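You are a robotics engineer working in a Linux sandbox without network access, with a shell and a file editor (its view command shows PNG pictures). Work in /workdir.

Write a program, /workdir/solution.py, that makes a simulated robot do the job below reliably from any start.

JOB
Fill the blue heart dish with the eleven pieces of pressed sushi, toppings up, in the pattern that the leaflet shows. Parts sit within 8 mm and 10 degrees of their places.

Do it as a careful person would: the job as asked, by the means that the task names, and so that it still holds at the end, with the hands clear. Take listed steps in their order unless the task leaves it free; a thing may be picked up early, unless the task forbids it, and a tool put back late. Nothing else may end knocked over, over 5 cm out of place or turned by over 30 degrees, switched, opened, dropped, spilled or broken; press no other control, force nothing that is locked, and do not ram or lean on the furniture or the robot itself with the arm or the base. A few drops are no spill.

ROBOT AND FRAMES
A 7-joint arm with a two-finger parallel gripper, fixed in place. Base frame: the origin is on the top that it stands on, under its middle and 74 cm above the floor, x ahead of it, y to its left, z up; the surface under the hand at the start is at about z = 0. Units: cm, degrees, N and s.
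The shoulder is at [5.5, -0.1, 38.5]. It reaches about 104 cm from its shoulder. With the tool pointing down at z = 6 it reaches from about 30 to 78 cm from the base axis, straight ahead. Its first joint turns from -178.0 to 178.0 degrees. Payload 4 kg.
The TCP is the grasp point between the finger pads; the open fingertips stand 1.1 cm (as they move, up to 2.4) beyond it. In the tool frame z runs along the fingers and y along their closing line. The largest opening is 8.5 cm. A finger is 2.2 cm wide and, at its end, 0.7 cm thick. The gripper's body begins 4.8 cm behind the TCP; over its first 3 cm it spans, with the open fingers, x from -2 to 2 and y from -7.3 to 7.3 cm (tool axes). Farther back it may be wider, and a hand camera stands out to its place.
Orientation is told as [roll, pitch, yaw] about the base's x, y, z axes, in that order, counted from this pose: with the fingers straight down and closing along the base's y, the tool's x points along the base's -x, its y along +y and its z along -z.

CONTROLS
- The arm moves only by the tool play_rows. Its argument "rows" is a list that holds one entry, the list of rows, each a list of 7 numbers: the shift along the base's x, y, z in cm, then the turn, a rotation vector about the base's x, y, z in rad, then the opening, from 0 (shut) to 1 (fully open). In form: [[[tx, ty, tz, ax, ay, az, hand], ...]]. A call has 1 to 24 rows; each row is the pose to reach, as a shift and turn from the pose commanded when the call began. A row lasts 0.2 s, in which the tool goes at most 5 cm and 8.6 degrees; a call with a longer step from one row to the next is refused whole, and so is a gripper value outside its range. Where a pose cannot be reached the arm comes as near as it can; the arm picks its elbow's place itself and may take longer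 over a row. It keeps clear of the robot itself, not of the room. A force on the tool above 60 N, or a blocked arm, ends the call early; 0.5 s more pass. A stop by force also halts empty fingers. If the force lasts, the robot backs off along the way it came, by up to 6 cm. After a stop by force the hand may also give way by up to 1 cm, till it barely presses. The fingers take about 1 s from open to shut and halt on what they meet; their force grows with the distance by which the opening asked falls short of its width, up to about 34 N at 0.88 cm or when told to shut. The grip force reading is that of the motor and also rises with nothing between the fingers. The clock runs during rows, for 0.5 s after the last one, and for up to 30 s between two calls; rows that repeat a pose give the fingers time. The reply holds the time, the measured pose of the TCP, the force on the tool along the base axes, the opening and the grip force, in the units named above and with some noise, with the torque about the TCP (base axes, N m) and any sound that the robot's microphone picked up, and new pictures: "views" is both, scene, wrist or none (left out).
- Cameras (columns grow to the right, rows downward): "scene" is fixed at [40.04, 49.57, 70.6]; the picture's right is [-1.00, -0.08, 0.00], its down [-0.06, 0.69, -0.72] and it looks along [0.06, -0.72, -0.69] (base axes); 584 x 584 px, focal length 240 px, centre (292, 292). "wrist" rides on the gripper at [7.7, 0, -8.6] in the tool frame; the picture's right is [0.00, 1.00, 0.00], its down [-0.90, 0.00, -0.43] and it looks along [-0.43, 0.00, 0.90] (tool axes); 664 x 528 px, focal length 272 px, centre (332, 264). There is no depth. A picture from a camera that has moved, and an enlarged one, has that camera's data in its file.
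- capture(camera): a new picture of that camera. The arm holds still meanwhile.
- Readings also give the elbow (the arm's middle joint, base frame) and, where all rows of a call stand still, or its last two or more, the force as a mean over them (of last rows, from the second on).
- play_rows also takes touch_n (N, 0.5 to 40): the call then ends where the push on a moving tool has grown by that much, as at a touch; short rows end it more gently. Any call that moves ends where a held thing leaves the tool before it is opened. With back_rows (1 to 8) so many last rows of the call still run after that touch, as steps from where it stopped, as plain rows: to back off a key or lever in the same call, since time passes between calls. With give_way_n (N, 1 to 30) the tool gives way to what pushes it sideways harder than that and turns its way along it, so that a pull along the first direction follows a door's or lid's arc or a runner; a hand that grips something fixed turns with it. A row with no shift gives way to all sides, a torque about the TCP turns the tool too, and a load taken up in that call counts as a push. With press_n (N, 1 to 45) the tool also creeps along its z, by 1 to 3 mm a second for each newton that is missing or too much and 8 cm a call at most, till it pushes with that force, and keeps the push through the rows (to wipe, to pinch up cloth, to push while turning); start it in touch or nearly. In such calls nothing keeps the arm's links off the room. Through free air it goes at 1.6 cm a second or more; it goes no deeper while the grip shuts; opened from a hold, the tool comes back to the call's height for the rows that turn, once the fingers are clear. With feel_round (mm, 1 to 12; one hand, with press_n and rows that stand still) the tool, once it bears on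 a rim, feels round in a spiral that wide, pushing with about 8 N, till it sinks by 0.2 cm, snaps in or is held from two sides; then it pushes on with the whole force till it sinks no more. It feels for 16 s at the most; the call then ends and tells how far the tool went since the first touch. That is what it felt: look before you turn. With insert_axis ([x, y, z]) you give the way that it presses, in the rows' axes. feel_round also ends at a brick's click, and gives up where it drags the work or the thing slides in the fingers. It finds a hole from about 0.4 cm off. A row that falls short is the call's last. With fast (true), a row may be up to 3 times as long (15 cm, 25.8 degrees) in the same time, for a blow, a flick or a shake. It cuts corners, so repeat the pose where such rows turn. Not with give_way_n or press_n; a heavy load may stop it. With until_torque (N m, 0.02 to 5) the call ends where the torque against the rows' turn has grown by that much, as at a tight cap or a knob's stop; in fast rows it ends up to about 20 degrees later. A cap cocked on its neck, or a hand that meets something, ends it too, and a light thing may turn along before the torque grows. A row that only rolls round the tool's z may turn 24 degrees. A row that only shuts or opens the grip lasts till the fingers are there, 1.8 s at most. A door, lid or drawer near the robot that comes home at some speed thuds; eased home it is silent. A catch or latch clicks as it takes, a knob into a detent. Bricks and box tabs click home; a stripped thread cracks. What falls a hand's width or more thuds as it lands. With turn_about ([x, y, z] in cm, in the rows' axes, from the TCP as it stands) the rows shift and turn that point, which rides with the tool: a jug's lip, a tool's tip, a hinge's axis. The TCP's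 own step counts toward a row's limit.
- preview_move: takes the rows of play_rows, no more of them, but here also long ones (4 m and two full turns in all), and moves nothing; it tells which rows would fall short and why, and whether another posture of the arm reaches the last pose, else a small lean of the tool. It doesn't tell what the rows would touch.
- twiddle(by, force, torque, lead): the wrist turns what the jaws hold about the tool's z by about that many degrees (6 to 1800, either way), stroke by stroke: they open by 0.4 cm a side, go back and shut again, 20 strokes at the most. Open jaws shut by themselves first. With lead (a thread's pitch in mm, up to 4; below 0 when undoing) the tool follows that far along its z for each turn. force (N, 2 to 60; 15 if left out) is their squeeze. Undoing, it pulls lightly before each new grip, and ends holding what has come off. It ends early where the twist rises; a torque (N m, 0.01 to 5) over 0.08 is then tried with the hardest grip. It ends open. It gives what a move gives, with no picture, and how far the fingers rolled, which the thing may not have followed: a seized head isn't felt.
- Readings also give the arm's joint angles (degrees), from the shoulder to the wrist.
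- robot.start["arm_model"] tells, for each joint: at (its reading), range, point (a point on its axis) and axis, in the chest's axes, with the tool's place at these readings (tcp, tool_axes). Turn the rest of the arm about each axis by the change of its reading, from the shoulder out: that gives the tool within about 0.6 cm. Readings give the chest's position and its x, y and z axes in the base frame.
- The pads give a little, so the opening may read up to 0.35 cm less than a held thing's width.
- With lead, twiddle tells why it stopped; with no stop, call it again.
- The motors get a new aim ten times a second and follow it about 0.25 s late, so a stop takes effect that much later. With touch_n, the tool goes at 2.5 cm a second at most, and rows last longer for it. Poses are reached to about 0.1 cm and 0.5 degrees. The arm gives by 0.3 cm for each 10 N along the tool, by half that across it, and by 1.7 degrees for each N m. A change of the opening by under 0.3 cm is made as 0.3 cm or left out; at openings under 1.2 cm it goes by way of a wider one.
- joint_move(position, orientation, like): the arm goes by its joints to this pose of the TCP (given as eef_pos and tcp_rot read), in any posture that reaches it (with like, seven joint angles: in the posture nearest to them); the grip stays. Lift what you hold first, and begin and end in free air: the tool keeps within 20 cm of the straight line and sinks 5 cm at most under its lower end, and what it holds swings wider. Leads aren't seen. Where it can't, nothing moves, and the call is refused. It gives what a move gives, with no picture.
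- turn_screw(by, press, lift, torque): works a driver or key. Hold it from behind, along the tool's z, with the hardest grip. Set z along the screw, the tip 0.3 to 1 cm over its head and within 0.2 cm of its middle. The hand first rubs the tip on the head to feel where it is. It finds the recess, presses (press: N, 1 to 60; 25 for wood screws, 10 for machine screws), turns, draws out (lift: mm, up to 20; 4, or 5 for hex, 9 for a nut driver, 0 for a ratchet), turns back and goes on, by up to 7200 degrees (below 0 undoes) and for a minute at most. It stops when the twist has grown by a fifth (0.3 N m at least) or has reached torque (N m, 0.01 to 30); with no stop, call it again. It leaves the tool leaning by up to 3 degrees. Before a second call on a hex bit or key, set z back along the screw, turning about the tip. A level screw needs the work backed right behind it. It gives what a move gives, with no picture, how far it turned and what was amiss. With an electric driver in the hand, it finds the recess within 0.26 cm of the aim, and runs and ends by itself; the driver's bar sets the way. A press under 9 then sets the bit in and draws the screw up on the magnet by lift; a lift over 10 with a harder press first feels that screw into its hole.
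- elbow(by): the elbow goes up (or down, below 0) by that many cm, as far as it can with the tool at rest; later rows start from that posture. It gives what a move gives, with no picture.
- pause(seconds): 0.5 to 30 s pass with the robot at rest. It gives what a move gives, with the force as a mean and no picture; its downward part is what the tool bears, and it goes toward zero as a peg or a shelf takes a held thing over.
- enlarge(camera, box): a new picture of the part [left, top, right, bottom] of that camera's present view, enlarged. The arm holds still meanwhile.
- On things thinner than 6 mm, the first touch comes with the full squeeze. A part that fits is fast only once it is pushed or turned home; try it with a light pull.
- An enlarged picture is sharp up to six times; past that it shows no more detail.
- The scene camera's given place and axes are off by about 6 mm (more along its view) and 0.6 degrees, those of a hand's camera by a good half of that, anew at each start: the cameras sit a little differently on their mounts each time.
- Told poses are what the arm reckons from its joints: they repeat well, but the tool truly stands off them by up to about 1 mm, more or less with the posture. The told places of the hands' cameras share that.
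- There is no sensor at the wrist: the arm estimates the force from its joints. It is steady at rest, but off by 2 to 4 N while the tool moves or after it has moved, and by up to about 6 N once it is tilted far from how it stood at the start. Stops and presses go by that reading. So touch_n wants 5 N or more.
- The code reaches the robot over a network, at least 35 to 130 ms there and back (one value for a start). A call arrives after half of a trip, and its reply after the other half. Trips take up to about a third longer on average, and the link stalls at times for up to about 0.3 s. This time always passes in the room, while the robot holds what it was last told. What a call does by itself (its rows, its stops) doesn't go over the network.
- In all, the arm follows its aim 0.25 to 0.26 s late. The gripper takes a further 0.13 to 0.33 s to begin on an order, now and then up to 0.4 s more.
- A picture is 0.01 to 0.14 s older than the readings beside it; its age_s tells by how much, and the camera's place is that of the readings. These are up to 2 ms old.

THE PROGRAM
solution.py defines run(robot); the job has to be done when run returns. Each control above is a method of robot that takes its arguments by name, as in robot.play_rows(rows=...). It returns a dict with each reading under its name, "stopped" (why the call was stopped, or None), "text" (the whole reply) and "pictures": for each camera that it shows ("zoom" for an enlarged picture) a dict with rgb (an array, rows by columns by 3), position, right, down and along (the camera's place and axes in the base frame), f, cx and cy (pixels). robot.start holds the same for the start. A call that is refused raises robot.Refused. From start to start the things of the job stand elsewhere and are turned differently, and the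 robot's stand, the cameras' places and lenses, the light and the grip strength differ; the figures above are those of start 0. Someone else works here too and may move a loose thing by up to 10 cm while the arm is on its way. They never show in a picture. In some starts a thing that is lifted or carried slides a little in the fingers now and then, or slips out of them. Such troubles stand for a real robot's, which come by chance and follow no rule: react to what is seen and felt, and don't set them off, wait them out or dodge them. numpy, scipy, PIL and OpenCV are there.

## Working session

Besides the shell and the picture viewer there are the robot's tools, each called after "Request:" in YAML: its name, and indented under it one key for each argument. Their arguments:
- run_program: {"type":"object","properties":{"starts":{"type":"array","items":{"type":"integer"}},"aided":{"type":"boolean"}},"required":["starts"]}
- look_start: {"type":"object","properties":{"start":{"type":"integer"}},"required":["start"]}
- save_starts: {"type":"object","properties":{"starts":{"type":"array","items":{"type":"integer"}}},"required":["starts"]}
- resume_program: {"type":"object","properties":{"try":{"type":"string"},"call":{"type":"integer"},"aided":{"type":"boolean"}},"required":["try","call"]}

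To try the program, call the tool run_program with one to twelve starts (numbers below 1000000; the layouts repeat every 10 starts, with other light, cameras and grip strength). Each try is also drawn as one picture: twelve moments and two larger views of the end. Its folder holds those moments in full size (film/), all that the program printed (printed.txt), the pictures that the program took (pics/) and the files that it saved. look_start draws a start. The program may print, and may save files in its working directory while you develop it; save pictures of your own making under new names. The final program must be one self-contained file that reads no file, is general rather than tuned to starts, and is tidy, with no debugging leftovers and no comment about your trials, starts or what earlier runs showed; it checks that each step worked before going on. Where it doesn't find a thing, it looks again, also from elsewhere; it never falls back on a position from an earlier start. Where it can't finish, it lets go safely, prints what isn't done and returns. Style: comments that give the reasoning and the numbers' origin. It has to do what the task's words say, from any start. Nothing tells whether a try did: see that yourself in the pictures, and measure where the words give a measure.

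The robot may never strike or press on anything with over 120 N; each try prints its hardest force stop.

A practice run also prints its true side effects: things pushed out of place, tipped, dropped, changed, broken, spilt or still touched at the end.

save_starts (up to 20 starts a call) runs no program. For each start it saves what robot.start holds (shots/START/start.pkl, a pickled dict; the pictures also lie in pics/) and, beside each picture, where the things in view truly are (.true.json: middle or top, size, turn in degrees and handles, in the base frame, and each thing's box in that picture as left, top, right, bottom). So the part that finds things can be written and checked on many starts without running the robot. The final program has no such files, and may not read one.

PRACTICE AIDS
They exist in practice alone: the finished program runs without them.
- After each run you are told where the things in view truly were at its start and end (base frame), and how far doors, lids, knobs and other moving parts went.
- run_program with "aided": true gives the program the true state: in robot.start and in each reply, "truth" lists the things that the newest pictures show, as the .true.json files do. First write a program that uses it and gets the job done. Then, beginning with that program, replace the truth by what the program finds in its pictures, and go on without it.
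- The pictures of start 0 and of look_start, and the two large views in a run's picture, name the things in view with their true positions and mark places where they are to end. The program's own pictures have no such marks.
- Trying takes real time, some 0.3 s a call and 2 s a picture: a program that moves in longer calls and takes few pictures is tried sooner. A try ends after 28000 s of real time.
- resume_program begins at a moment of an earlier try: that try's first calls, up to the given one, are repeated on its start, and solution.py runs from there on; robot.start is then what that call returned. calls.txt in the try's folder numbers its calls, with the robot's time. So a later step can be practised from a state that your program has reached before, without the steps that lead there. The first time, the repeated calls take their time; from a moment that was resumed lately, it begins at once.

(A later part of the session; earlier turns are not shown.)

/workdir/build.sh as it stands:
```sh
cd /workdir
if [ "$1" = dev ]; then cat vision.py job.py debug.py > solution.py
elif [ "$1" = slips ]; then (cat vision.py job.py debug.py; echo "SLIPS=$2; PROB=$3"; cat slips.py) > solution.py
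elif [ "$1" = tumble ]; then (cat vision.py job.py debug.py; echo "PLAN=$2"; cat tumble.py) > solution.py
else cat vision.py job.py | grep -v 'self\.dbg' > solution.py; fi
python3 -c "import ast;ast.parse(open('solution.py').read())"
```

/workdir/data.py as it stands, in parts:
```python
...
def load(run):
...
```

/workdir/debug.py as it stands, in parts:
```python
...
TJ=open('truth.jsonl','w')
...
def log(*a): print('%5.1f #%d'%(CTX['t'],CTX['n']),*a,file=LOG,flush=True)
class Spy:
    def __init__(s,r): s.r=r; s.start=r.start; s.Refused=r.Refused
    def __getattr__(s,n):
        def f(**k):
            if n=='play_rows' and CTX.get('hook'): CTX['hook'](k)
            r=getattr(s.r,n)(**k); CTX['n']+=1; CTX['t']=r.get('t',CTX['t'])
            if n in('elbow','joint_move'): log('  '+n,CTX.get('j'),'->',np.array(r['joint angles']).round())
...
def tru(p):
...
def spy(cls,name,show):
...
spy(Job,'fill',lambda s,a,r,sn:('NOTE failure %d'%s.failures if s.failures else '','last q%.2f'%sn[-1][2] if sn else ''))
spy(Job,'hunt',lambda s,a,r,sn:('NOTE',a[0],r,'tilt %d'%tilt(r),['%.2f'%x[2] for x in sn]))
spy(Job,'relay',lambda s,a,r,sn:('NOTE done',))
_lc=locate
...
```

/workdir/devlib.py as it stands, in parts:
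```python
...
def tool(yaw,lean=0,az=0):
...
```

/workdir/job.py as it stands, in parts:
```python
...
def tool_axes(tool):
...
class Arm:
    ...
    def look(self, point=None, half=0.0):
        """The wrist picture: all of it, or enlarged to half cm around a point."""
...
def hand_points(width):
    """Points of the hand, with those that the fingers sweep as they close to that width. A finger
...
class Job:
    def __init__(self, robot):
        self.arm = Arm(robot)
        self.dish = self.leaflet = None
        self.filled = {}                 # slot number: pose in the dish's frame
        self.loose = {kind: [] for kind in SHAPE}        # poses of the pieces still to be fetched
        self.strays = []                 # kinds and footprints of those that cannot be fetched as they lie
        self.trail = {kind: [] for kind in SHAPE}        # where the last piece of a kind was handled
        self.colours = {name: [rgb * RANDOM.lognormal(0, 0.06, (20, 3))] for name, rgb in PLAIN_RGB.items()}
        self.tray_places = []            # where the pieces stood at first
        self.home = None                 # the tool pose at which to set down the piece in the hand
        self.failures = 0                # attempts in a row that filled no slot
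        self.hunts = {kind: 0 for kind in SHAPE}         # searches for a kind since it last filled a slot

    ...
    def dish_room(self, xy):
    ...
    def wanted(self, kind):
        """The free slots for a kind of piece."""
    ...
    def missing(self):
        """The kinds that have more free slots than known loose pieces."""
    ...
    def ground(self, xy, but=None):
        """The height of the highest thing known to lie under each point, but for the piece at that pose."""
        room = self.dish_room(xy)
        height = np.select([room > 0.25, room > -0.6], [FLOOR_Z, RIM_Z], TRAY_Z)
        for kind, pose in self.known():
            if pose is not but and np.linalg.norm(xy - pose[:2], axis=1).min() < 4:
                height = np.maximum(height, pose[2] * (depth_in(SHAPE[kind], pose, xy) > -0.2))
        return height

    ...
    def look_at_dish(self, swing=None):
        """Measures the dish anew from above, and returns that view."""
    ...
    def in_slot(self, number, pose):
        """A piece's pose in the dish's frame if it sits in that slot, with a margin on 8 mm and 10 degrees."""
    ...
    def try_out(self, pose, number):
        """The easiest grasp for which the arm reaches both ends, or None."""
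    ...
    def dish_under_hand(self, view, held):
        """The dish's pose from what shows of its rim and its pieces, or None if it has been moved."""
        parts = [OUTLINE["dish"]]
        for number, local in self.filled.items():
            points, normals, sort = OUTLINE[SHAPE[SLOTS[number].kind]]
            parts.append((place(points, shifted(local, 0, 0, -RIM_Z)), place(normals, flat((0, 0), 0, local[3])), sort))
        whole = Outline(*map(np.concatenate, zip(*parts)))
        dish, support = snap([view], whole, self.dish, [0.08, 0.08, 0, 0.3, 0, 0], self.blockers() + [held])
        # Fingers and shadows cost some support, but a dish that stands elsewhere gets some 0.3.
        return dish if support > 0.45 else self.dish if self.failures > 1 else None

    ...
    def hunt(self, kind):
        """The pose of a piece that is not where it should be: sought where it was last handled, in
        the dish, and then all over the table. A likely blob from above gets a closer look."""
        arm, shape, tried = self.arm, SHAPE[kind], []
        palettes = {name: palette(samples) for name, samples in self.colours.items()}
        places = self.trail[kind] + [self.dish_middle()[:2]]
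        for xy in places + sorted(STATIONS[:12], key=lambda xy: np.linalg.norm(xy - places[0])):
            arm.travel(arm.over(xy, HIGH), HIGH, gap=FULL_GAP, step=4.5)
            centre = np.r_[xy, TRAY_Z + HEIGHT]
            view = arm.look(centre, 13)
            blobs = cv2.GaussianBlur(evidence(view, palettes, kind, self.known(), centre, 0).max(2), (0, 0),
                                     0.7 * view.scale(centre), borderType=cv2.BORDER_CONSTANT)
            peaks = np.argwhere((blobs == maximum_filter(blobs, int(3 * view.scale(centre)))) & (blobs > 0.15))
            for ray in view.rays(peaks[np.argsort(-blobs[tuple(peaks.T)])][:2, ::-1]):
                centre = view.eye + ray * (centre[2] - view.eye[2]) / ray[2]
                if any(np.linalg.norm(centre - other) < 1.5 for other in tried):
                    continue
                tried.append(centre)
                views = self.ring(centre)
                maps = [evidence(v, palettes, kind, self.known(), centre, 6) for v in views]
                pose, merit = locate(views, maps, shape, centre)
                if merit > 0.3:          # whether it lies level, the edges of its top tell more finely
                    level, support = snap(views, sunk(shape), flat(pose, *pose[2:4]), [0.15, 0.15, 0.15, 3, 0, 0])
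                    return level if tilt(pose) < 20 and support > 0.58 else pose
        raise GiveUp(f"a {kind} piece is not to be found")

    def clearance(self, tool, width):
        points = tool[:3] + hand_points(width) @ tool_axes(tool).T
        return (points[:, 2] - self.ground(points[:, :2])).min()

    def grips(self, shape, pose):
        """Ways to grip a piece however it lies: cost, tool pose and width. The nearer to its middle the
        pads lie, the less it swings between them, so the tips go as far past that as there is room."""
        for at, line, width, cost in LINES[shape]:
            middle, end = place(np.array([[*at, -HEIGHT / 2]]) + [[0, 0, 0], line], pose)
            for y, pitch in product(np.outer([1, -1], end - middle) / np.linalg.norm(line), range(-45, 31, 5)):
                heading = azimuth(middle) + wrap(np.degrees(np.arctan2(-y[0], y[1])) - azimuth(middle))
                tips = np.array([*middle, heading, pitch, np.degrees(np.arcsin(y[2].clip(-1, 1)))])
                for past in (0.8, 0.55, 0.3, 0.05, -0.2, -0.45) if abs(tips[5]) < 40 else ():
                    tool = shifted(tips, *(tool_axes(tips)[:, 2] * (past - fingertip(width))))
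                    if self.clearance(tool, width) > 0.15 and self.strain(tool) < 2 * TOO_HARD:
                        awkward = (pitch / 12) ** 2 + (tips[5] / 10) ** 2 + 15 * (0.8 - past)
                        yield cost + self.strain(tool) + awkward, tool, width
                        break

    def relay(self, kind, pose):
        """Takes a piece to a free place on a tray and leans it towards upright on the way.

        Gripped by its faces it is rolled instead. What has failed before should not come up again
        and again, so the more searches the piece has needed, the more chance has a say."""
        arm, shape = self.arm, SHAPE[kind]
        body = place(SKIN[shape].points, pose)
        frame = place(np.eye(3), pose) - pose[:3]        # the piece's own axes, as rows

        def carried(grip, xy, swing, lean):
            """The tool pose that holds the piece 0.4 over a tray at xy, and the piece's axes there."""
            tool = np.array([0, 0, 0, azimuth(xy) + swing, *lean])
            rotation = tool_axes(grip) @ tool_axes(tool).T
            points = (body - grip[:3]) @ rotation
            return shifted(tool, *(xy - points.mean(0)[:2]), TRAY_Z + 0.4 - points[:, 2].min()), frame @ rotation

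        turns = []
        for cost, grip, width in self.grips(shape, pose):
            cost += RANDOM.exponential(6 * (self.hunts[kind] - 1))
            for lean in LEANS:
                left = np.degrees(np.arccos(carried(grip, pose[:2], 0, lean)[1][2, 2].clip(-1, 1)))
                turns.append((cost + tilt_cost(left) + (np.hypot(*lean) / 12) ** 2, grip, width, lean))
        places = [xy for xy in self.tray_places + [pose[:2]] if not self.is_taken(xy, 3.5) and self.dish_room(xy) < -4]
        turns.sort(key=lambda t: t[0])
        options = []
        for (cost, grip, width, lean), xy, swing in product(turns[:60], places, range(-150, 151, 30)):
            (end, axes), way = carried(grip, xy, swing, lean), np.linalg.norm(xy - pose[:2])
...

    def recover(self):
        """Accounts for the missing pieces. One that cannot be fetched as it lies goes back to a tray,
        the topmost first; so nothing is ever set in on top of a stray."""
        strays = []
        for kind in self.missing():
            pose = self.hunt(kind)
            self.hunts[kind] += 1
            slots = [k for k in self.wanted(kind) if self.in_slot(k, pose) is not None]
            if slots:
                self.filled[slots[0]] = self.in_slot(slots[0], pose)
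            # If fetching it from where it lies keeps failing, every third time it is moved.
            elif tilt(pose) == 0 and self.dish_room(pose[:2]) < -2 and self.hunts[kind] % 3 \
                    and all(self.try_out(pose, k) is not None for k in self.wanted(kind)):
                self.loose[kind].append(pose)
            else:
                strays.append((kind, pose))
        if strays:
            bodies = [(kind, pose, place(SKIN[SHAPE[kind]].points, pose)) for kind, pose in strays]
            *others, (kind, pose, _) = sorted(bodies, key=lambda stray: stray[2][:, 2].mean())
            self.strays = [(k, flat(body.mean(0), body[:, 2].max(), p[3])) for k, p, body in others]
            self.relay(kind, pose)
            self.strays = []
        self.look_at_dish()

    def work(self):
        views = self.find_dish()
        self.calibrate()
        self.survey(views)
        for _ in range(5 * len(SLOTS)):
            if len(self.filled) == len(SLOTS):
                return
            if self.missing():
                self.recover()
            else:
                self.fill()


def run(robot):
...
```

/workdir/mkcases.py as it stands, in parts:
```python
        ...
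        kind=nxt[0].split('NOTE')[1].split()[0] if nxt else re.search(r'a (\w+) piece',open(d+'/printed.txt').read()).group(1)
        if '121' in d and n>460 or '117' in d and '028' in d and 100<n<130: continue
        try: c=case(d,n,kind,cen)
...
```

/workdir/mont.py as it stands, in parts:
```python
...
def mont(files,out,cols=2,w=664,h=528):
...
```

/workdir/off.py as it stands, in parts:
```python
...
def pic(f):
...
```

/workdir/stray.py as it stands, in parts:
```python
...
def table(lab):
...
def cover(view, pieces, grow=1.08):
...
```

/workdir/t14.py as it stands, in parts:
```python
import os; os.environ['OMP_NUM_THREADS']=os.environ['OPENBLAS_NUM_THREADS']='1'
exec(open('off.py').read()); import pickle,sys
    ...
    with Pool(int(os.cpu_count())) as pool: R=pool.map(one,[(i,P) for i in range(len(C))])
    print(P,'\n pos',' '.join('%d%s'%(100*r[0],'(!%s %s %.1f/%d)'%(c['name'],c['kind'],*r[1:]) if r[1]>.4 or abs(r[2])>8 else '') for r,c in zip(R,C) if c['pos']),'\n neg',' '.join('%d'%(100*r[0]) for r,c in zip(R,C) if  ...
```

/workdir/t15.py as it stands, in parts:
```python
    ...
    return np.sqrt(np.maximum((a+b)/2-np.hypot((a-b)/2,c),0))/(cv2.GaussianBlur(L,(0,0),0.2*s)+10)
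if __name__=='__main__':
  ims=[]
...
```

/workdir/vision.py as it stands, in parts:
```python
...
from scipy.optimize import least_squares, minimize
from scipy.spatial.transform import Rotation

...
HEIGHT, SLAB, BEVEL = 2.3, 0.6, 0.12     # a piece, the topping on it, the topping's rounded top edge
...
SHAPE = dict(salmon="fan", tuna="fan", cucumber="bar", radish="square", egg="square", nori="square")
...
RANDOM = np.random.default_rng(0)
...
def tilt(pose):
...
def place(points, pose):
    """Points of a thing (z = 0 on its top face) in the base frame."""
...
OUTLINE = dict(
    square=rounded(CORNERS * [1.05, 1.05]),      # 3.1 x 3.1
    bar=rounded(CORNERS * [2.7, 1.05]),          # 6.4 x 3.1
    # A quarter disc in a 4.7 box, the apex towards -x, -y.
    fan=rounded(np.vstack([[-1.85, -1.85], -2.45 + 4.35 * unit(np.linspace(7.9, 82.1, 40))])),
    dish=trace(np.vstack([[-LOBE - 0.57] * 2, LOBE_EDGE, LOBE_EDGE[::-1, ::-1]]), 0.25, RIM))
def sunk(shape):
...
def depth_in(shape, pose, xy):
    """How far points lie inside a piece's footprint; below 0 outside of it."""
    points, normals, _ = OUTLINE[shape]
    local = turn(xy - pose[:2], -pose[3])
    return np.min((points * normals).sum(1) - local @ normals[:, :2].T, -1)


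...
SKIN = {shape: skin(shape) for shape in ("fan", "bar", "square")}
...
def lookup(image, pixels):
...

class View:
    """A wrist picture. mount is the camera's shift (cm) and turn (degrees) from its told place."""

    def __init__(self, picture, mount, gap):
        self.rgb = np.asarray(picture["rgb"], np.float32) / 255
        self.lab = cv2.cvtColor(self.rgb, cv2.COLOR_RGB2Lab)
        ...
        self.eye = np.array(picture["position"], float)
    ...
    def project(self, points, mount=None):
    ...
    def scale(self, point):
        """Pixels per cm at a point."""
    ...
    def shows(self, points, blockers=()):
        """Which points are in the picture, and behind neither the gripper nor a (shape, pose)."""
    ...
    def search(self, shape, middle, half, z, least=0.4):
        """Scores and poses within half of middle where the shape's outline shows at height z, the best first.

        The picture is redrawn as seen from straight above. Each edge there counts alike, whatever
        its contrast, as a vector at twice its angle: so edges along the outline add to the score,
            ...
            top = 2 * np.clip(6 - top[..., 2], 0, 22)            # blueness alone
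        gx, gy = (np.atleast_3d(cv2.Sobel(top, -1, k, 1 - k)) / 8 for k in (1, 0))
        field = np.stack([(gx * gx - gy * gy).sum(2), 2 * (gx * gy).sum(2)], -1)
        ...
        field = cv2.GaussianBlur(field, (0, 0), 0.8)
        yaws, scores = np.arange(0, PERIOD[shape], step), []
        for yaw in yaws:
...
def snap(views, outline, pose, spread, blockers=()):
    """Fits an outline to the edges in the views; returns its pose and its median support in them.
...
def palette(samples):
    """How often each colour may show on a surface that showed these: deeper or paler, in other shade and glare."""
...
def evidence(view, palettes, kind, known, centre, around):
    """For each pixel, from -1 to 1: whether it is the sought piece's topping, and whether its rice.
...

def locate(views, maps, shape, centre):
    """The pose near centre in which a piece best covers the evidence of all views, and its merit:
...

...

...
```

View /workdir/m.png

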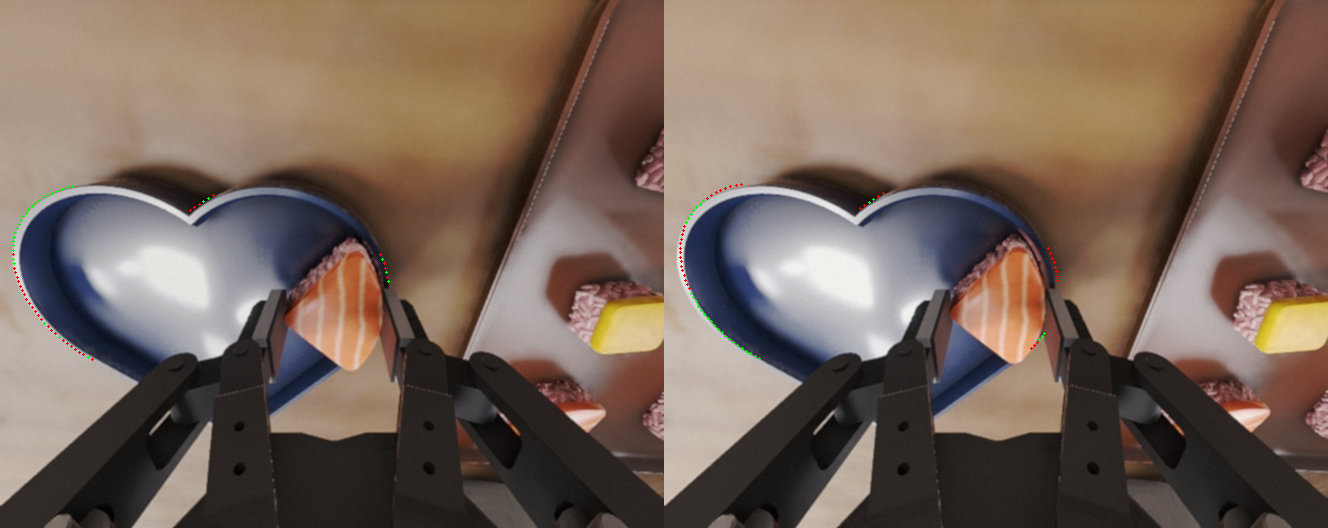

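```bash
cd /workdir && sed -i 's/return dish if support > 0.45 else/return dish if support > 0.35 else/; s/but a dish that stands elsewhere gets some 0.3\./but a dish that stands elsewhere gets 0.3 at most./' job.py && cat > t27.py <<'E'
import re,glob,sys,numpy as np
np.set_printoptions(precision=2,suppress=True)
for pat in sys.argv[1:]:
    X=[];V=[]
    for f in glob.glob('runs/'+pat+'/log.txt'):
        s=open(f).read()
        X+=[(int(k),*map(float,v.split())) for k,v in re.findall(r'NEW (\d+) \[(.*?)\]',s)]
        m=re.search(r'VERDICT ok (.*)',s)
        if m: V+=[float(x.split('/')[0]) for x in m.group(1).split()]
    X=np.array(X); e=np.hypot(X[:,1],X[:,2])
    print(pat,len(X),'aim err p50/90/max',np.percentile(e,[50,90,100]),'fans',np.percentile(e[X[:,0]<4],[50,90]),'bars',np.percentile(e[(X[:,0]>3)&(X[:,0]<6)],[50,90]),'sq',np.percentile(e[X[:,0]>5],[50,90]),'true mm',np.percentile(V,[50,90,100]))
E
python3 t27.py '02[058]_*' '03[46]_*'; grep -h -A12 "in_hand LOST" runs/0{20,21,22,23}_*/log.txt 2>/dev/null | grep -E "locate|hunt" | cut -c1-140 | head
```

```text
02[058]_* 131 aim err p50/90/max [0.08 0.15 0.23] fans [0.08 0.16] bars [0.08 0.15] sq [0.08 0.14] true mm [1.35 2.7  3.3 ]
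03[46]_* 168 aim err p50/90/max [0.08 0.17 0.3 ] fans [0.1  0.18] bars [0.07 0.13] sq [0.08 0.16] true mm [1.2  2.36 3.5 ]
```

```bash
cd /workdir && cat st.py | head -40; cat slips.py
```

```text
exec(open('off.py').read())
import pickle,os
from mont import mont
def cases():
    out=[]
    for d in sorted(glob.glob('runs/02[45]_*')):
        if not os.path.exists(d+'/state.pkl'): continue
        S=pickle.load(open(d+'/state.pkl','rb')); R=recs(d)
        for n,t in S['rings']:
            F=[r for r in R if r['n']>n and r['tag']=='ring'][:5]
            known=[(SLOTS[k].kind,in_dish(S['dish'],l)) for k,l in S['filled'].items()]
            known+=[(o['name'].split()[0],tpose(o)) for o in S['strays'] if o is not t and o['centre']!=t['centre']]
            out.append(dict(run=d,t=t,kind=t['name'].split()[0],recs=F,mount=S['mount'],known=known,dish=S['dish'],all=R))
    return out

# ---- dev: emulate slips by opening the jaws a little during a carry
RNG=np.random.default_rng(); LEFT=[int(SLIPS)]
def hook(k):
    f=sys._getframe(3); job=CTX['job']; rows=k['rows'][0]
    if f.f_code.co_name!='set_in' or len(rows)<6 or np.linalg.norm(rows[-1][:2])<6 or LEFT[0]<=0 or RNG.random()>PROB: return
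    LEFT[0]-=1
    d=np.array([abs(job.dish_room(job.arm.tool[:2]+r[:2])+1) for r in rows]); w=np.where(d<3,5.,1.); i=RNG.choice(len(rows),p=w/w.sum())
    for r in rows[max(0,i-3):]: r[6]+=.047
    log('NOTE EMULATED SLIP',i,len(rows))
CTX['hook']=hook
```

```bash
cd /workdir && sed -i "s/        if '121' in d and n>460/        if '136' in d and n not in (66,171,206,237,268,316,400,897,1948) or '133' in d and n>400: continue\n        if '121' in d and n>460/" mkcases.py && time python3 mkcases.py && cat > t28.py <<'E'
exec(open('off.py').read()); import pickle,sys
from mont import mont
C=pickle.load(open('cases.pkl','rb')); c=[c for c in C if sys.argv[1] in c['name']][0]
V=[View(pic(f),c['mount'],g) for f,g in c['files']]; pal={n:palette(s) for n,s in c['col'].items()}
M=[evidence(v,pal,c['kind'],c['known'],c['centre'],6) for v in V]
p,s=locate(V,M,SHAPE[c['kind']],c['centre']); print(p,s,tilt(p),c['t'])
ims=[]
for kind in 0,1:
  for v,m in zip(V,M):
    im=(v.rgb[...,::-1]*255).astype(np.uint8).copy() if kind==0 else np.dstack([0*m[...,0],m[...,1]*.5+.5,m[...,0]*.5+.5]).__mul__(255).astype(np.uint8).copy()
    P=OUTLINE[SHAPE[c['kind']]].points
    for z,col in (0,(255,0,0)),(SLAB,(255,255,0)),(HEIGHT,(255,255,255)): cv2.polylines(im,[v.project(place(P-[0,0,z],p)).round().astype(np.int32)],True,col,1)
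    x,y=v.project(np.array(c['t']['centre'])).astype(int); r=int(4*v.scale(c['centre'])); ims.append(im[max(0,y-r):y+r,max(0,x-r):x+r])
mont(ims,'m.png',5,300,300)
E
python3 t28.py '136#400'
```

```text
141 114
[ 21.28 -26.39   0.41  -8.34 -69.8  146.45] 0.7982037476986185 162.23021079793835 {'name': 'tuna sushi fan', 'centre': [21.0, -26.4, 1.6], 'size': [4.7, 4.7, 2.3], 'yaw': -123.0, 'tilt': 180, 'foot_top_z': [0.4, 2.7]}
real	1m48.694s
user	2m39.768s
sys	0m5.998s
```

View /workdir/m.png

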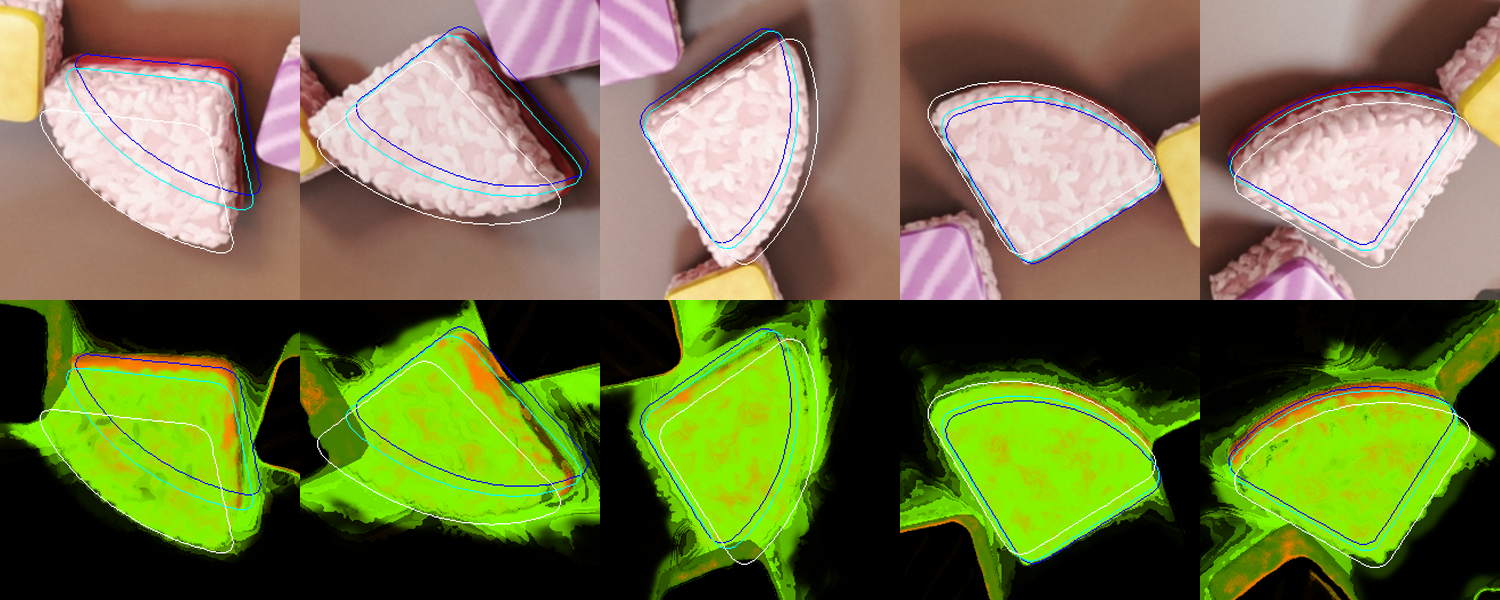

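```bash
cd /workdir && cat > t29.py <<'E'
import os; os.environ['OMP_NUM_THREADS']=os.environ['OPENBLAS_NUM_THREADS']='1'
exec(open('off.py').read()); import pickle,sys
from multiprocessing import Pool
cv2.setNumThreads(1)
C=[c for c in pickle.load(open('cases.pkl','rb')) if c['pos']]
C=[c for c in C if c['t']['tilt']>3]+[c for c in C if c['t']['tilt']<=3][::3]
def edge_field(image,floor):
    gx, gy = (np.atleast_3d(cv2.Sobel(image, -1, k, 1 - k)) / 8 for k in (1, 0))
    field = np.stack([(gx * gx - gy * gy).sum(2), 2 * (gx * gy).sum(2)], -1)
    return field / (np.linalg.norm(field, axis=2, keepdims=True) + floor ** 2)
def locate2(views, maps, shape, centre, lam=1., start=20, floor=2.5, inset=.1, pre=.04):
    points, areas, rice = SKIN[shape]
    middle, size = points.mean(0), np.linalg.norm(areas, axis=1).sum() / 4
    ring, normals, _ = (p[::3] for p in OUTLINE[shape])
    rings=np.stack([ring-[0,0,BEVEL],ring-[0,0,SLAB],ring-inset*normals-[0,0,HEIGHT-inset]])-middle
    along=np.cross([0,0,1],normals)
    fields=[edge_field(cv2.GaussianBlur(v.lab,(0,0),pre*v.scale(centre))*np.float32(v.scale(centre)/10),floor) for v in views]
    def merit(centres, turns, soft, thin):
        matrices = turns.as_matrix().transpose(0, 2, 1)
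        at, out = centres[:, None] + (points - middle)[::thin] @ matrices, areas[::thin] @ matrices
        total = 0
        for view, shown in zip(views, soft):
            shown, ray = lookup(shown, view.project(at)), (view.eye - centre) / np.linalg.norm(view.eye - centre)
            total += ((out @ ray).clip(0) * np.where(rice[::thin], shown[..., 1], shown[..., 0])).sum(1)
        return total * thin / len(views) / size + at[..., 2].min(1).clip(max=0)
    def edges(centres,turns,soft):
        matrices = turns.as_matrix().transpose(0, 2, 1); total=0
        at=centres[:,None]+rings.reshape(-1,3)@matrices; tan=np.tile(along,(3,1))@matrices
        for view,field in zip(views,soft):
            ray=(view.eye-centre)@matrices.transpose(0,2,1); side=ray@normals.T>0; above=ray[:,2:]>0
            used=np.hstack([side!=above,side,side==above]); px=view.project(at); d=(view.project(at+.1*tan)-px)/(.1*view.scale(centre))
            dbl=np.stack([d[...,1]**2-d[...,0]**2,-2*d[...,0]*d[...,1]],-1)/(np.linalg.norm(d,axis=-1,keepdims=True)+1e-6)
            total+=((lookup(field,px)*dbl).sum(-1)*used).sum(1)
        return total/len(views)/len(ring)
    centres = centre + RANDOM.uniform(-1, 1, (6000, 3)) * [2.5, 2.5, 1.7]
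    turns = Rotation.from_quat(RANDOM.normal(size=(6000, 4)))
    for keep, step in zip((80, 60, 40, 30, 20, 12, 8, 6, 4, 3, 2, 1), np.geomspace(0.6, 0.04, 12)):
        soft = [cv2.GaussianBlur(m, (0, 0), max(0.12, step / 2) * view.scale(centre)) for view, m in zip(views, maps)]
        thin = 3 if keep > 15 else 1
        if keep<=start:
            sf=[cv2.GaussianBlur(m, (0, 0), max(0.05, step / 2) * view.scale(centre)) for view, m in zip(views, fields)]
            f=lambda c,t: merit(c,t,soft,thin)+lam*edges(c,t,sf)
        else: f=lambda c,t: merit(c,t,soft,thin)
        best = np.argsort(-f(centres, turns))[:keep]
        for _ in range(3):
            parents = np.repeat(best, 40)
            change = RANDOM.normal(0, step, (len(parents), 6)) * RANDOM.random((len(parents), 1))
            change[::40] = 0
            centres = centres[parents] + change[:, :3]
            turns = Rotation.from_rotvec(change[:, 3:] / 1.2) * turns[parents]
            merits = f(centres, turns)
            best = merits.reshape(keep, 40).argmax(1) + 40 * np.arange(keep)
        centres, turns = centres[best], turns[best]
    up = turns[0].apply([0, 0, 1])
    lean = np.array([-up[1], up[0], 0]) * np.arccos(up[2]) / np.hypot(up[0], up[1])
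    yaw = (Rotation.from_rotvec(-lean) * turns[0]).as_rotvec()[2]
    return np.r_[centres[0] - turns[0].apply(middle), np.degrees([yaw, *lean[:2]])], merit(centres,turns,soft,1)[0], edges(centres,turns,sf)[0] if start else 0
PS=eval(sys.argv[1]) if __name__=='__main__' else None
def one(i):
    c=C[i]; V=[View(pic(f),c['mount'],g) for f,g in c['files']]
    pal={n:palette(s) for n,s in c['col'].items()}; M=[evidence(v,pal,c['kind'],c['known'],c['centre'],6) for v in V]; out=[]
    for P in PS:
        p,s,e=locate2(V,M,SHAPE[c['kind']],c['centre'],**P)
        out.append((s,e,np.linalg.norm(place(np.array([[0,0,-1.15]]),p)[0]-c['t']['centre']),abs(tilt(p)-c['t']['tilt'])))
    return out
if __name__=='__main__':
    with Pool(2) as pool: R=np.array(pool.map(one,range(len(C))))
    for k,P in enumerate(PS):
        r=R[:,k]; print(P,len(r),'edge',np.percentile(r[:,1],[0,10,50]),'pos',np.percentile(r[:,2],[50,90,100]),'tilt',np.percentile(r[:,3],[50,75,90,100]),' '.join('%s:%s%d(%.1f/%d)'%(c['name'][9:],c['kind'][:3],c['t']['tilt'],x[2],x[3]) for x,c in zip(r,C) if x[2]>.45 or x[3]>9)[:420])
E
time python3 t29.py "[dict(start=0),dict(lam=1),dict(lam=3,start=30)]"
```

```text
Still running in the background as job /tmp/bash_jobs.1000/7beba439ba67 (pid 7972).
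```

```bash
cat /tmp/bash_jobs.1000/7beba439ba67/std{out,err}
```

```text
{'start': 0} 76 edge [0. 0. 0.] pos [0.21 0.35 0.48] tilt [ 1.9   3.3   7.06 18.06] 10#636:egg90(0.5/2) 136#316:tun180(0.2/16) 136#400:tun180(0.2/18) 136#897:tun180(0.2/13) 136#1948:tun180(0.2/13) 120#289:egg0(0.1/12) 133#270:cuc0(0.4/11)
{'lam': 1} 76 edge [0.57 0.64 0.96] pos [0.16 0.28 0.4 ] tilt [1.14 2.51 4.92 9.07] 6#395:sal0(0.1/9)
{'lam': 3, 'start': 30} 76 edge [0.57 0.64 0.96] pos [0.16 0.28 0.44] tilt [ 1.63  2.91  4.79 10.77] 6#395:sal0(0.1/10)

real	12m0.829s
user	22m54.489s
sys	0m43.332s
```

```bash
cd /workdir && python3 - <<'E'
def rep(f,pairs):
    s=open(f).read()
    for a,b in pairs:
        if isinstance(a,tuple): a=s[s.index(a[0]):s.index(a[1]) if a[1] else None]
        assert s.count(a)==1,(a,s.count(a))
        s=s.replace(a,b)
    open(f,'w').write(s)
rep('vision.py',[
('''class View:
''','''def edge_field(image):
    """Each edge as a vector at twice the angle of its normal, and of about one length whatever its
    contrast. Summed along an outline, edges on it add up, and stripes and grain cancel out."""
    gx, gy = (np.atleast_3d(cv2.Sobel(image, -1, k, 1 - k)) / 8 for k in (1, 0))
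    field = np.stack([(gx * gx - gy * gy).sum(2), 2 * (gx * gy).sum(2)], -1)
    return field / (np.linalg.norm(field, axis=2, keepdims=True) + 2.5 ** 2)     # less is the camera's noise


class View:
'''),
(('''        """Scores and poses within half of middle''','''        points, normals, _ = OUTLINE[shape]
        cell, step'''),'''        """Scores and poses within half of middle where the shape's outline shows at height z, the best
        first. The picture is redrawn as seen from straight above, and the outline slid over it."""
'''),
(('''        gx, gy = (np.atleast_3d(cv2.Sobel(top,''','''        yaws, scores = '''),'''        field = cv2.GaussianBlur(edge_field(top) * self.shows(grid)[..., None], (0, 0), 0.8)
'''),
(('def locate(views',None),'''def cover(view, shown, shape, tops, frames, thin):
    """For many poses (top's middle, axes as rows): how much of a piece's mean silhouette lies on evidence for it."""
    points, areas, rice = (part[::thin] for part in SKIN[shape])
    shown, ray = lookup(shown, view.project(tops[:, None] + points @ frames)), view.eye - tops
    facing = np.einsum("pij,pj->pi", frames, ray / np.linalg.norm(ray, axis=1, keepdims=True)) @ areas.T
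    silhouette = np.linalg.norm(areas, axis=1).sum() / 4
    return (facing.clip(0) * np.where(rice, shown[..., 1], shown[..., 0])).sum(1) / silhouette


def contour(view, field, shape, tops, frames):
    """For many poses: how much of a piece's silhouette and seam lies on edges. Its rice is 0.1 narrower."""
    points, normals, _ = (part[::3] for part in OUTLINE[shape])
    rings = np.vstack([points - [0, 0, BEVEL], points - [0, 0, SLAB], points - 0.1 * normals - [0, 0, HEIGHT - 0.1]])
    ahead = rings + 0.01 * np.tile(np.cross([0, 0, 1], normals), (3, 1))
    at, ahead = (view.project(tops[:, None] + line @ frames) for line in (rings, ahead))
    along = (ahead - at) @ [1, 1j] / (0.01 * view.scale(tops.mean(0)))
    ray = np.einsum("pij,pj->pi", frames, view.eye - tops)
    side, top = ray @ normals.T > 0, ray[:, 2:] > 0              # which faces are turned to the camera
    agreement = -(lookup(field, at) @ [1, -1j] * along ** 2).real / np.abs(along).clip(1e-6)
    return (agreement * np.hstack([side != top, side, side == top])).sum(1) / len(points)


def locate(views, maps, shape, centre):
    """The pose near centre in which a piece best fits all views, and how well it covers their evidence:
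    0.6 or more for a true pose, about 0 for a false one.

    Random poses are bred in ever smaller steps, and the best survive. The colours find the piece;
    the edges, which are sharper but mislead from afar, have their say in the later rounds."""
    points, scales = SKIN[shape].points, [view.scale(centre) for view in views]
    middle = points.mean(0)
    fields = [edge_field(cv2.GaussianBlur(view.lab, (0, 0), 0.04 * scale) * np.float32(scale / 10))
              for view, scale in zip(views, scales)]

    def blurred(images, cm):
        return [cv2.GaussianBlur(image, (0, 0), cm * scale) for image, scale in zip(images, scales)]

    def merit(centres, turns, soft, sharp=()):
        frames = turns.as_matrix().transpose(0, 2, 1)
        tops, thin = centres - middle @ frames, 3 if len(centres) > 600 else 1
        total = sum(cover(view, shown, shape, tops, frames, thin) for view, shown in zip(views, soft))
        total += sum(contour(view, field, shape, tops, frames) for view, field in zip(views, sharp))
        lowest = tops[:, 2] + (frames[..., 2] @ points.T).min(1)
        return total / len(views) + lowest.clip(max=0)           # nothing lies in the table

    centres = centre + RANDOM.uniform(-1, 1, (6000, 3)) * [2.5, 2.5, 1.7]
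    turns = Rotation.from_quat(RANDOM.normal(size=(6000, 4)))
    for keep, step in zip((80, 60, 40, 30, 20, 12, 8, 6, 4, 3, 2, 1), np.geomspace(0.6, 0.04, 12)):
        soft, sharp = blurred(maps, max(0.12, step / 2)), blurred(fields, max(0.05, step / 2)) if keep <= 20 else ()
        best = np.argsort(-merit(centres, turns, soft, sharp))[:keep]
        for _ in range(3):
            parents = np.repeat(best, 40)
            change = RANDOM.normal(0, step, (len(parents), 6)) * RANDOM.random((len(parents), 1))
            change[::40] = 0             # each parent stays in the running
            centres = centres[parents] + change[:, :3]
            turns = Rotation.from_rotvec(change[:, 3:] / 1.2) * turns[parents]
            best = merit(centres, turns, soft, sharp).reshape(keep, 40).argmax(1) + 40 * np.arange(keep)
        centres, turns = centres[best], turns[best]
    up = turns[0].apply([0, 0, 1])
    lean = np.array([-up[1], up[0], 0]) * np.arccos(up[2]) / np.hypot(up[0], up[1])
    yaw = (Rotation.from_rotvec(-lean) * turns[0]).as_rotvec()[2]
    return np.r_[centres[0] - turns[0].apply(middle), np.degrees([yaw, *lean[:2]])], merit(centres, turns, soft)[0]
'''),
])
rep('job.py',[
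("self.strays = []                 # kinds and footprints of those that cannot be fetched as they lie","self.strays = []                 # kinds and poses of those that cannot be fetched as they lie"),
('''            if pose is not but and np.linalg.norm(xy - pose[:2], axis=1).min() < 4:
                height = np.maximum(height, pose[2] * (depth_in(SHAPE[kind], pose, xy) > -0.2))
''','''            if pose is but or np.linalg.norm(xy - pose[:2], axis=1).min() > 4.5:
                continue
            if tilt(pose) == 0:
                height = np.maximum(height, pose[2] * (depth_in(SHAPE[kind], pose, xy) > -0.2))
            else:
                body = place(SKIN[SHAPE[kind]].points, pose)
                height = np.maximum(height, (body[:, 2] * (cdist(xy, body[:, :2]) < 0.4)).max(1))
'''),
('''        """The pose of a piece that is not where it should be: sought where it was last handled, in
        the dish, and then all over the table. A likely blob from above gets a closer look."""''',
'''        """The pose of a piece that is not where it should be, and the views of it: sought where it was last
        handled, in the dish, and then all over the table. A likely blob from above gets a closer look."""'''),
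("return level if tilt(pose) < 20 and support > 0.58 else pose","return level if tilt(pose) < 12 and support > 0.58 else pose, views"),
('''    def clearance(self, tool, width):
        points = tool[:3] + hand_points(width) @ tool_axes(tool).T
        return (points[:, 2] - self.ground(points[:, :2])).min()
''','''    def neighbours(self, pose, views):
        """The loose pieces beside a fallen one, the nearest first. They are measured anew, for it may have hit them."""
        found = []
        for kind, poses in self.loose.items():
            for other in [p for p in poses if np.linalg.norm(p[:2] - pose[:2]) < 7]:
                moved, support = snap(views, OUTLINE[SHAPE[kind]], other, [0.4, 0.4, 0, 5, 0, 0])
                if support > 0.5:
                    other[:] = moved
                    found.append((kind, other))
        return sorted(found, key=lambda piece: np.linalg.norm(piece[1][:2] - pose[:2]))

    def clearance(self, tool, width, but=None):
        points = tool[:3] + hand_points(width) @ tool_axes(tool).T
        return (points[:, 2] - self.ground(points[:, :2], but)).min()
'''),
("if self.clearance(tool, width) > 0.15 and","if self.clearance(tool, width, pose) > 0.15 and"),
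('''        arm, shape = self.arm, SHAPE[kind]
        body = place(SKIN[shape].points, pose)
''','''        arm, shape = self.arm, SHAPE[kind]
        self.strays = [stray for stray in self.strays if stray[1] is not pose]
        self.loose[kind] = [other for other in self.loose[kind] if other is not pose]
        body = place(SKIN[shape].points, pose)
'''),
("cost += RANDOM.exponential(6 * (self.hunts[kind] - 1))","cost += RANDOM.exponential(6 * max(0, self.hunts[kind] - 1))"),
(('    def recover(self):','    def work(self):'),'''    def easy(self, kind, pose):
        """Whether there is a grip that is neither shallow nor lopsided."""
        return any(cost < 25 for cost, _, _ in self.grips(SHAPE[kind], pose))

    def recover(self):
        """Accounts for the missing pieces. One that cannot be fetched as it lies goes back to a tray,
        the topmost first; so nothing is ever set in on top of a stray."""
        beside = {}
        for kind in self.missing():
            pose, views = self.hunt(kind)
            self.hunts[kind] += 1
            beside[kind] = self.neighbours(pose, views)
            slots = [k for k in self.wanted(kind) if self.in_slot(k, pose) is not None]
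            if slots:
                self.filled[slots[0]] = self.in_slot(slots[0], pose)
            # If fetching it from where it lies keeps failing, every third time it is moved.
            elif tilt(pose) == 0 and self.dish_room(pose[:2]) < -2 and self.hunts[kind] % 3 \\
                    and all(self.try_out(pose, k) is not None for k in self.wanted(kind)):
                self.loose[kind].append(pose)
            else:
                self.strays.append((kind, pose))
        if self.strays:
            piece = kind, pose = max(self.strays, key=lambda s: place(SKIN[SHAPE[s[0]]].points, s[1])[:, 2].mean())
            if self.hunts[kind] > 2 or not self.easy(kind, pose):        # then a neighbour makes room first
                piece = next((other for other in beside[kind] if self.easy(*other)), piece)
            self.relay(*piece)
            self.strays = []
        self.look_at_dish()

'''),
])
s=open('vision.py').read().replace("from scipy.spatial.transform import Rotation","from scipy.spatial.distance import cdist\nfrom scipy.spatial.transform import Rotation"); open('vision.py','w').write(s)
s=open('debug.py').read().replace("('NOTE',a[0],r,'tilt %d'%tilt(r),","('NOTE',a[0],r[0],'tilt %d'%tilt(r[0]),").replace("spy(Job,'relay',lambda s,a,r,sn:('NOTE done',))","spy(Job,'relay',lambda s,a,r,sn:('NOTE done',a[0]))\nspy(Job,'neighbours',lambda s,a,r,sn:('NOTE',[(k,tru(p)) for k,p in r],['%.2f'%x[2] for x in sn]) if sn else None)\nspy(Job,'easy',lambda s,a,r,sn:('NOTE',a[0],r))")
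open('debug.py','w').write(s)
E
awk 'length>120{print FILENAME":"FNR": "length}' vision.py job.py; sed -i 's/abs(r\[2\])>8/abs(r[2])>9/' t14.py; time timeout 570 python3 - <<'E'
import sys,pickle
src=open('t14.py').read().replace("C=pickle.load(open('cases.pkl','rb'))","C=pickle.load(open('cases.pkl','rb')); C=[c for i,c in enumerate(C) if i%3==0 or '136' in c['name'] or not c['pos']]")
open('t14b.py','w').write(src)
import subprocess; print(subprocess.run(['python3','t14b.py','[None]'],capture_output=True,text=True))
E
```

```text
CompletedProcess(args=['python3', 't14b.py', '[None]'], returncode=0, stdout='None \n pos 63 72 75 71 75 65 54 89 89 85 60 76 81 80 68 48 87 94 75 86 87 89 80 81 81 71 76 82 92 83 82 64 75 77 79 77 77 81 81 \n neg 9 -56 -8 10 -5 -14 -57 -54 1 -10 -36 -28 -45 -51 -68 -46 -54 -17 -37 -28 -35 -9 -51 -73 -60 -48 -59\n', stderr='')
real	4m53.674s
user	8m25.006s
sys	0m21.656s
```

```bash
cd /workdir && python3 - <<'E'
s=open('debug.py').read()
s=s.replace("    def __init__(s,r): s.r=r; s.start=r.start; s.Refused=r.Refused\n","""    def __init__(s,r):
        s.r=r; s.start=r.start; s.Refused=r.Refused
        if 'wrist' not in (r.start.get('pictures') or {}) or 'eef_pos' not in r.start:
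            s.start={**r.pause(seconds=.5),'pictures':r.capture(camera='wrist')['pictures']}; print('{"n":0,"tag":"","gap":8.5,"truth":null}',file=TJ)
""")
open('debug.py','w').write(s)
E
bash build.sh dev; sed -n '152,160p' runs/036_start136/calls.txt
```

```text
152 210.0 s play_rows
153 210.1 s enlarge
154 211.3 s pause
155 212.3 s pause
156 213.9 s play_rows
157 214.0 s enlarge
158 216.1 s play_rows
159 216.2 s enlarge
160 217.8 s play_rows
```

Request:
resume_program:
  try: "036_start136"
  call: 157
  aided: true

```text
start 136: the program ran to its end; ended at 476 s after 107 calls; force stops 0; side effects: none; picture: runs/037_start136/film.png
truly, at the start (base frame, cm): heart dish middle [32.7, -5.2, 1.1], turned -131.0 degrees; salmon sushi fan middle [57.1, 4.4, 1.6], turned -127.0 degrees; salmon sushi fan middle [15.0, -16.1, 1.6], turned -56.0 degrees; tuna sushi fan middle [18.1, -34.8, 1.6], turned -136.0 degrees; tuna sushi fan middle [54.1, 23.0, 1.6], turned -42.0 degrees; cucumber sushi bar middle [51.9, 11.2, 1.6], turned -133.0 degrees; cucumber sushi bar middle [8.4, -24.4, 1.6], turned -50.0 degrees; radish sushi square middle [64.6, 11.7, 1.6], turned -129.0 degrees; radish sushi square middle [25.6, -27.7, 1.6], turned -142.0 degrees; egg sushi square middle [46.1, 16.3, 1.6], turned -147.0 degrees; egg sushi square middle [19.8, -22.3, 1.6], turned -124.0 degrees; nori sushi square middle [59.5, 17.6, 1.6], turned -134.0 degrees; steel sushi tray middle [55.4, 14.0, 0.7], turned -137.0 degrees; napkin middle [68.4, 31.4, 2.3], its own corners [[67.9, 29.7, 0.1], [76.0, 26.1, 0.2], [65.6, 36.9, 5.3], [64.8, 41.1, 0.1]], 15% lying open; sushi heart leaflet middle [56.7, -21.2, 13.3], turned -136.0 degrees
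truly, at the end (base frame, cm): heart dish middle [32.7, -5.2, 1.1], turned -131.0 degrees; salmon sushi fan middle [30.3, -12.3, 2.0], turned -176.0 degrees; salmon sushi fan middle [39.3, -1.7, 2.0], turned 6.0 degrees; tuna sushi fan middle [21.0, -25.1, 2.9], turned -129.0 degrees; tuna sushi fan middle [35.2, -11.9, 2.0], turned -84.0 degrees; cucumber sushi bar middle [51.9, 11.2, 1.6], turned -133.0 degrees; cucumber sushi bar middle [8.4, -24.4, 1.6], turned -50.0 degrees; radish sushi square middle [64.6, 11.7, 1.6], turned -129.0 degrees; radish sushi square middle [25.7, -27.7, 1.6], turned -143.0 degrees; egg sushi square middle [46.1, 16.3, 1.6], turned -147.0 degrees; egg sushi square middle [19.7, -22.3, 1.6], turned -125.0 degrees; nori sushi square middle [59.5, 17.6, 1.6], turned -134.0 degrees; brown sushi tray middle [16.3, -25.2, 0.7], turned -136.0 degrees
Stopped: the fingers cannot get at a tuna piece
Not in place: tuna, cucumber, cucumber, radish, nori, egg, egg, radish
```

```bash
cd /workdir && grep -v elbow runs/037_start136/log.txt | sed -E 's/NOTE //; s/  +/ /g' | cut -c1-220 | tail -14
```

```text
362.5 #64 locate [ 31.57 -13.91 2.7 ] merit 0.57 tilt 3 salmon [30.3, -12.3, 2.0] err [-0.16 -0.07 0.07] tilt 0
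362.5 #64 hunt salmon [ 30.23 -12.44 3.07 -175.57 0. 0. ] tilt 0 ['0.67']
392.2 #76 locate [ 33.74 -10.51 2.7 ] merit 0.77 tilt 2 tuna s [35.2, -11.9, 2.0] err [ 0.06 -0.07 -0.12] tilt 0
392.2 #76 hunt tuna [ 35.17 -12.07 3.02 -83.87 0. 0. ] tilt 0 ['0.66']
424.1 #90 locate [39.38 -3.71 2.7 ] merit 0.49 tilt 1 salmon [39.3, -1.7, 2.0] err [-0.09 -0.08 -0.03] tilt 0
424.1 #90 hunt salmon [39.22 -1.74 3.03 6.04 0. 0. ] tilt 0 ['0.73']
440.9 #92 close_in 3 None
440.9 #92 fill 
457.4 #104 locate [ 20.84 -25.4 2.7 ] merit 0.55 tilt 125 tuna s [21.0, -25.1, 2.9] err [-0.07 -0.01 0.15] tilt 125
457.4 #104 hunt tuna [ 20.18 -24.54 2.38 -125.23 -75.2 -100.21] tilt 125 ['0.23']
457.4 #104 neighbours [] ['0.41', '0.50']
457.4 #104 easy tuna False
475.5 #105 VERDICT FAIL 0.4/0 1.4/2 0.8/2 BAD3(tilt0 z3.1) 69.2/2 BAD4(tilt0 z2.7) 272.1/36 BAD5(tilt0 z2.7) 221.9/43 BAD6(tilt0 z2.7) 261.8/33 BAD7(tilt0 z2.7) 352.9/42 BAD8(tilt0 z2.7) 191.0/-39 BAD9(tilt0 z2.7) 233.8/
475.5 #105 real 435 s [ 64. 35. 69. 141. 35. 73. 116.]
```

```bash
cd /workdir && cat > t30.py <<'E'
exec(open('off.py').read()); import pickle
C=[c for c in pickle.load(open('cases.pkl','rb')) if c['pos']]; rng=np.random.default_rng(0); R=[]
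for c in C:
    near=[(k,p) for k,p in c['known'] if np.linalg.norm(p[:2]-c['t']['centre'][:2])<7.5 and abs(p[2]-2.7)<.1]
    if not near: continue
    V=[View(pic(f),c['mount'],g) for f,g in c['files']]
    for k,p in near:
        s=p+[*rng.normal(0,.3,2),0,rng.normal(0,4),0,0]; row=[]
        for o,sp in (OUTLINE[SHAPE[k]],[.4,.4,0,5,0,0]),(OUTLINE[SHAPE[k]],[.4,.4,.12,5,0,0]),(sunk(SHAPE[k]),[.4,.4,.12,5,0,0]):
            m,q=snap(V,o,s,sp); row+=[q,np.linalg.norm((m-p)[:2])]
        R.append(row)
R=np.array(R); print(len(R)); print(np.percentile(R,[0,10,50,90,100],axis=0))
E
python3 t30.py
```

```text
41
[[0.55 0.03 0.54 0.02 0.61 0.02]
 [0.63 0.08 0.62 0.08 0.72 0.07]
 [0.75 0.11 0.76 0.11 0.8  0.12]
 [0.88 0.2  0.89 0.21 0.85 0.2 ]
 [0.92 0.27 0.92 0.27 0.87 0.27]]
```

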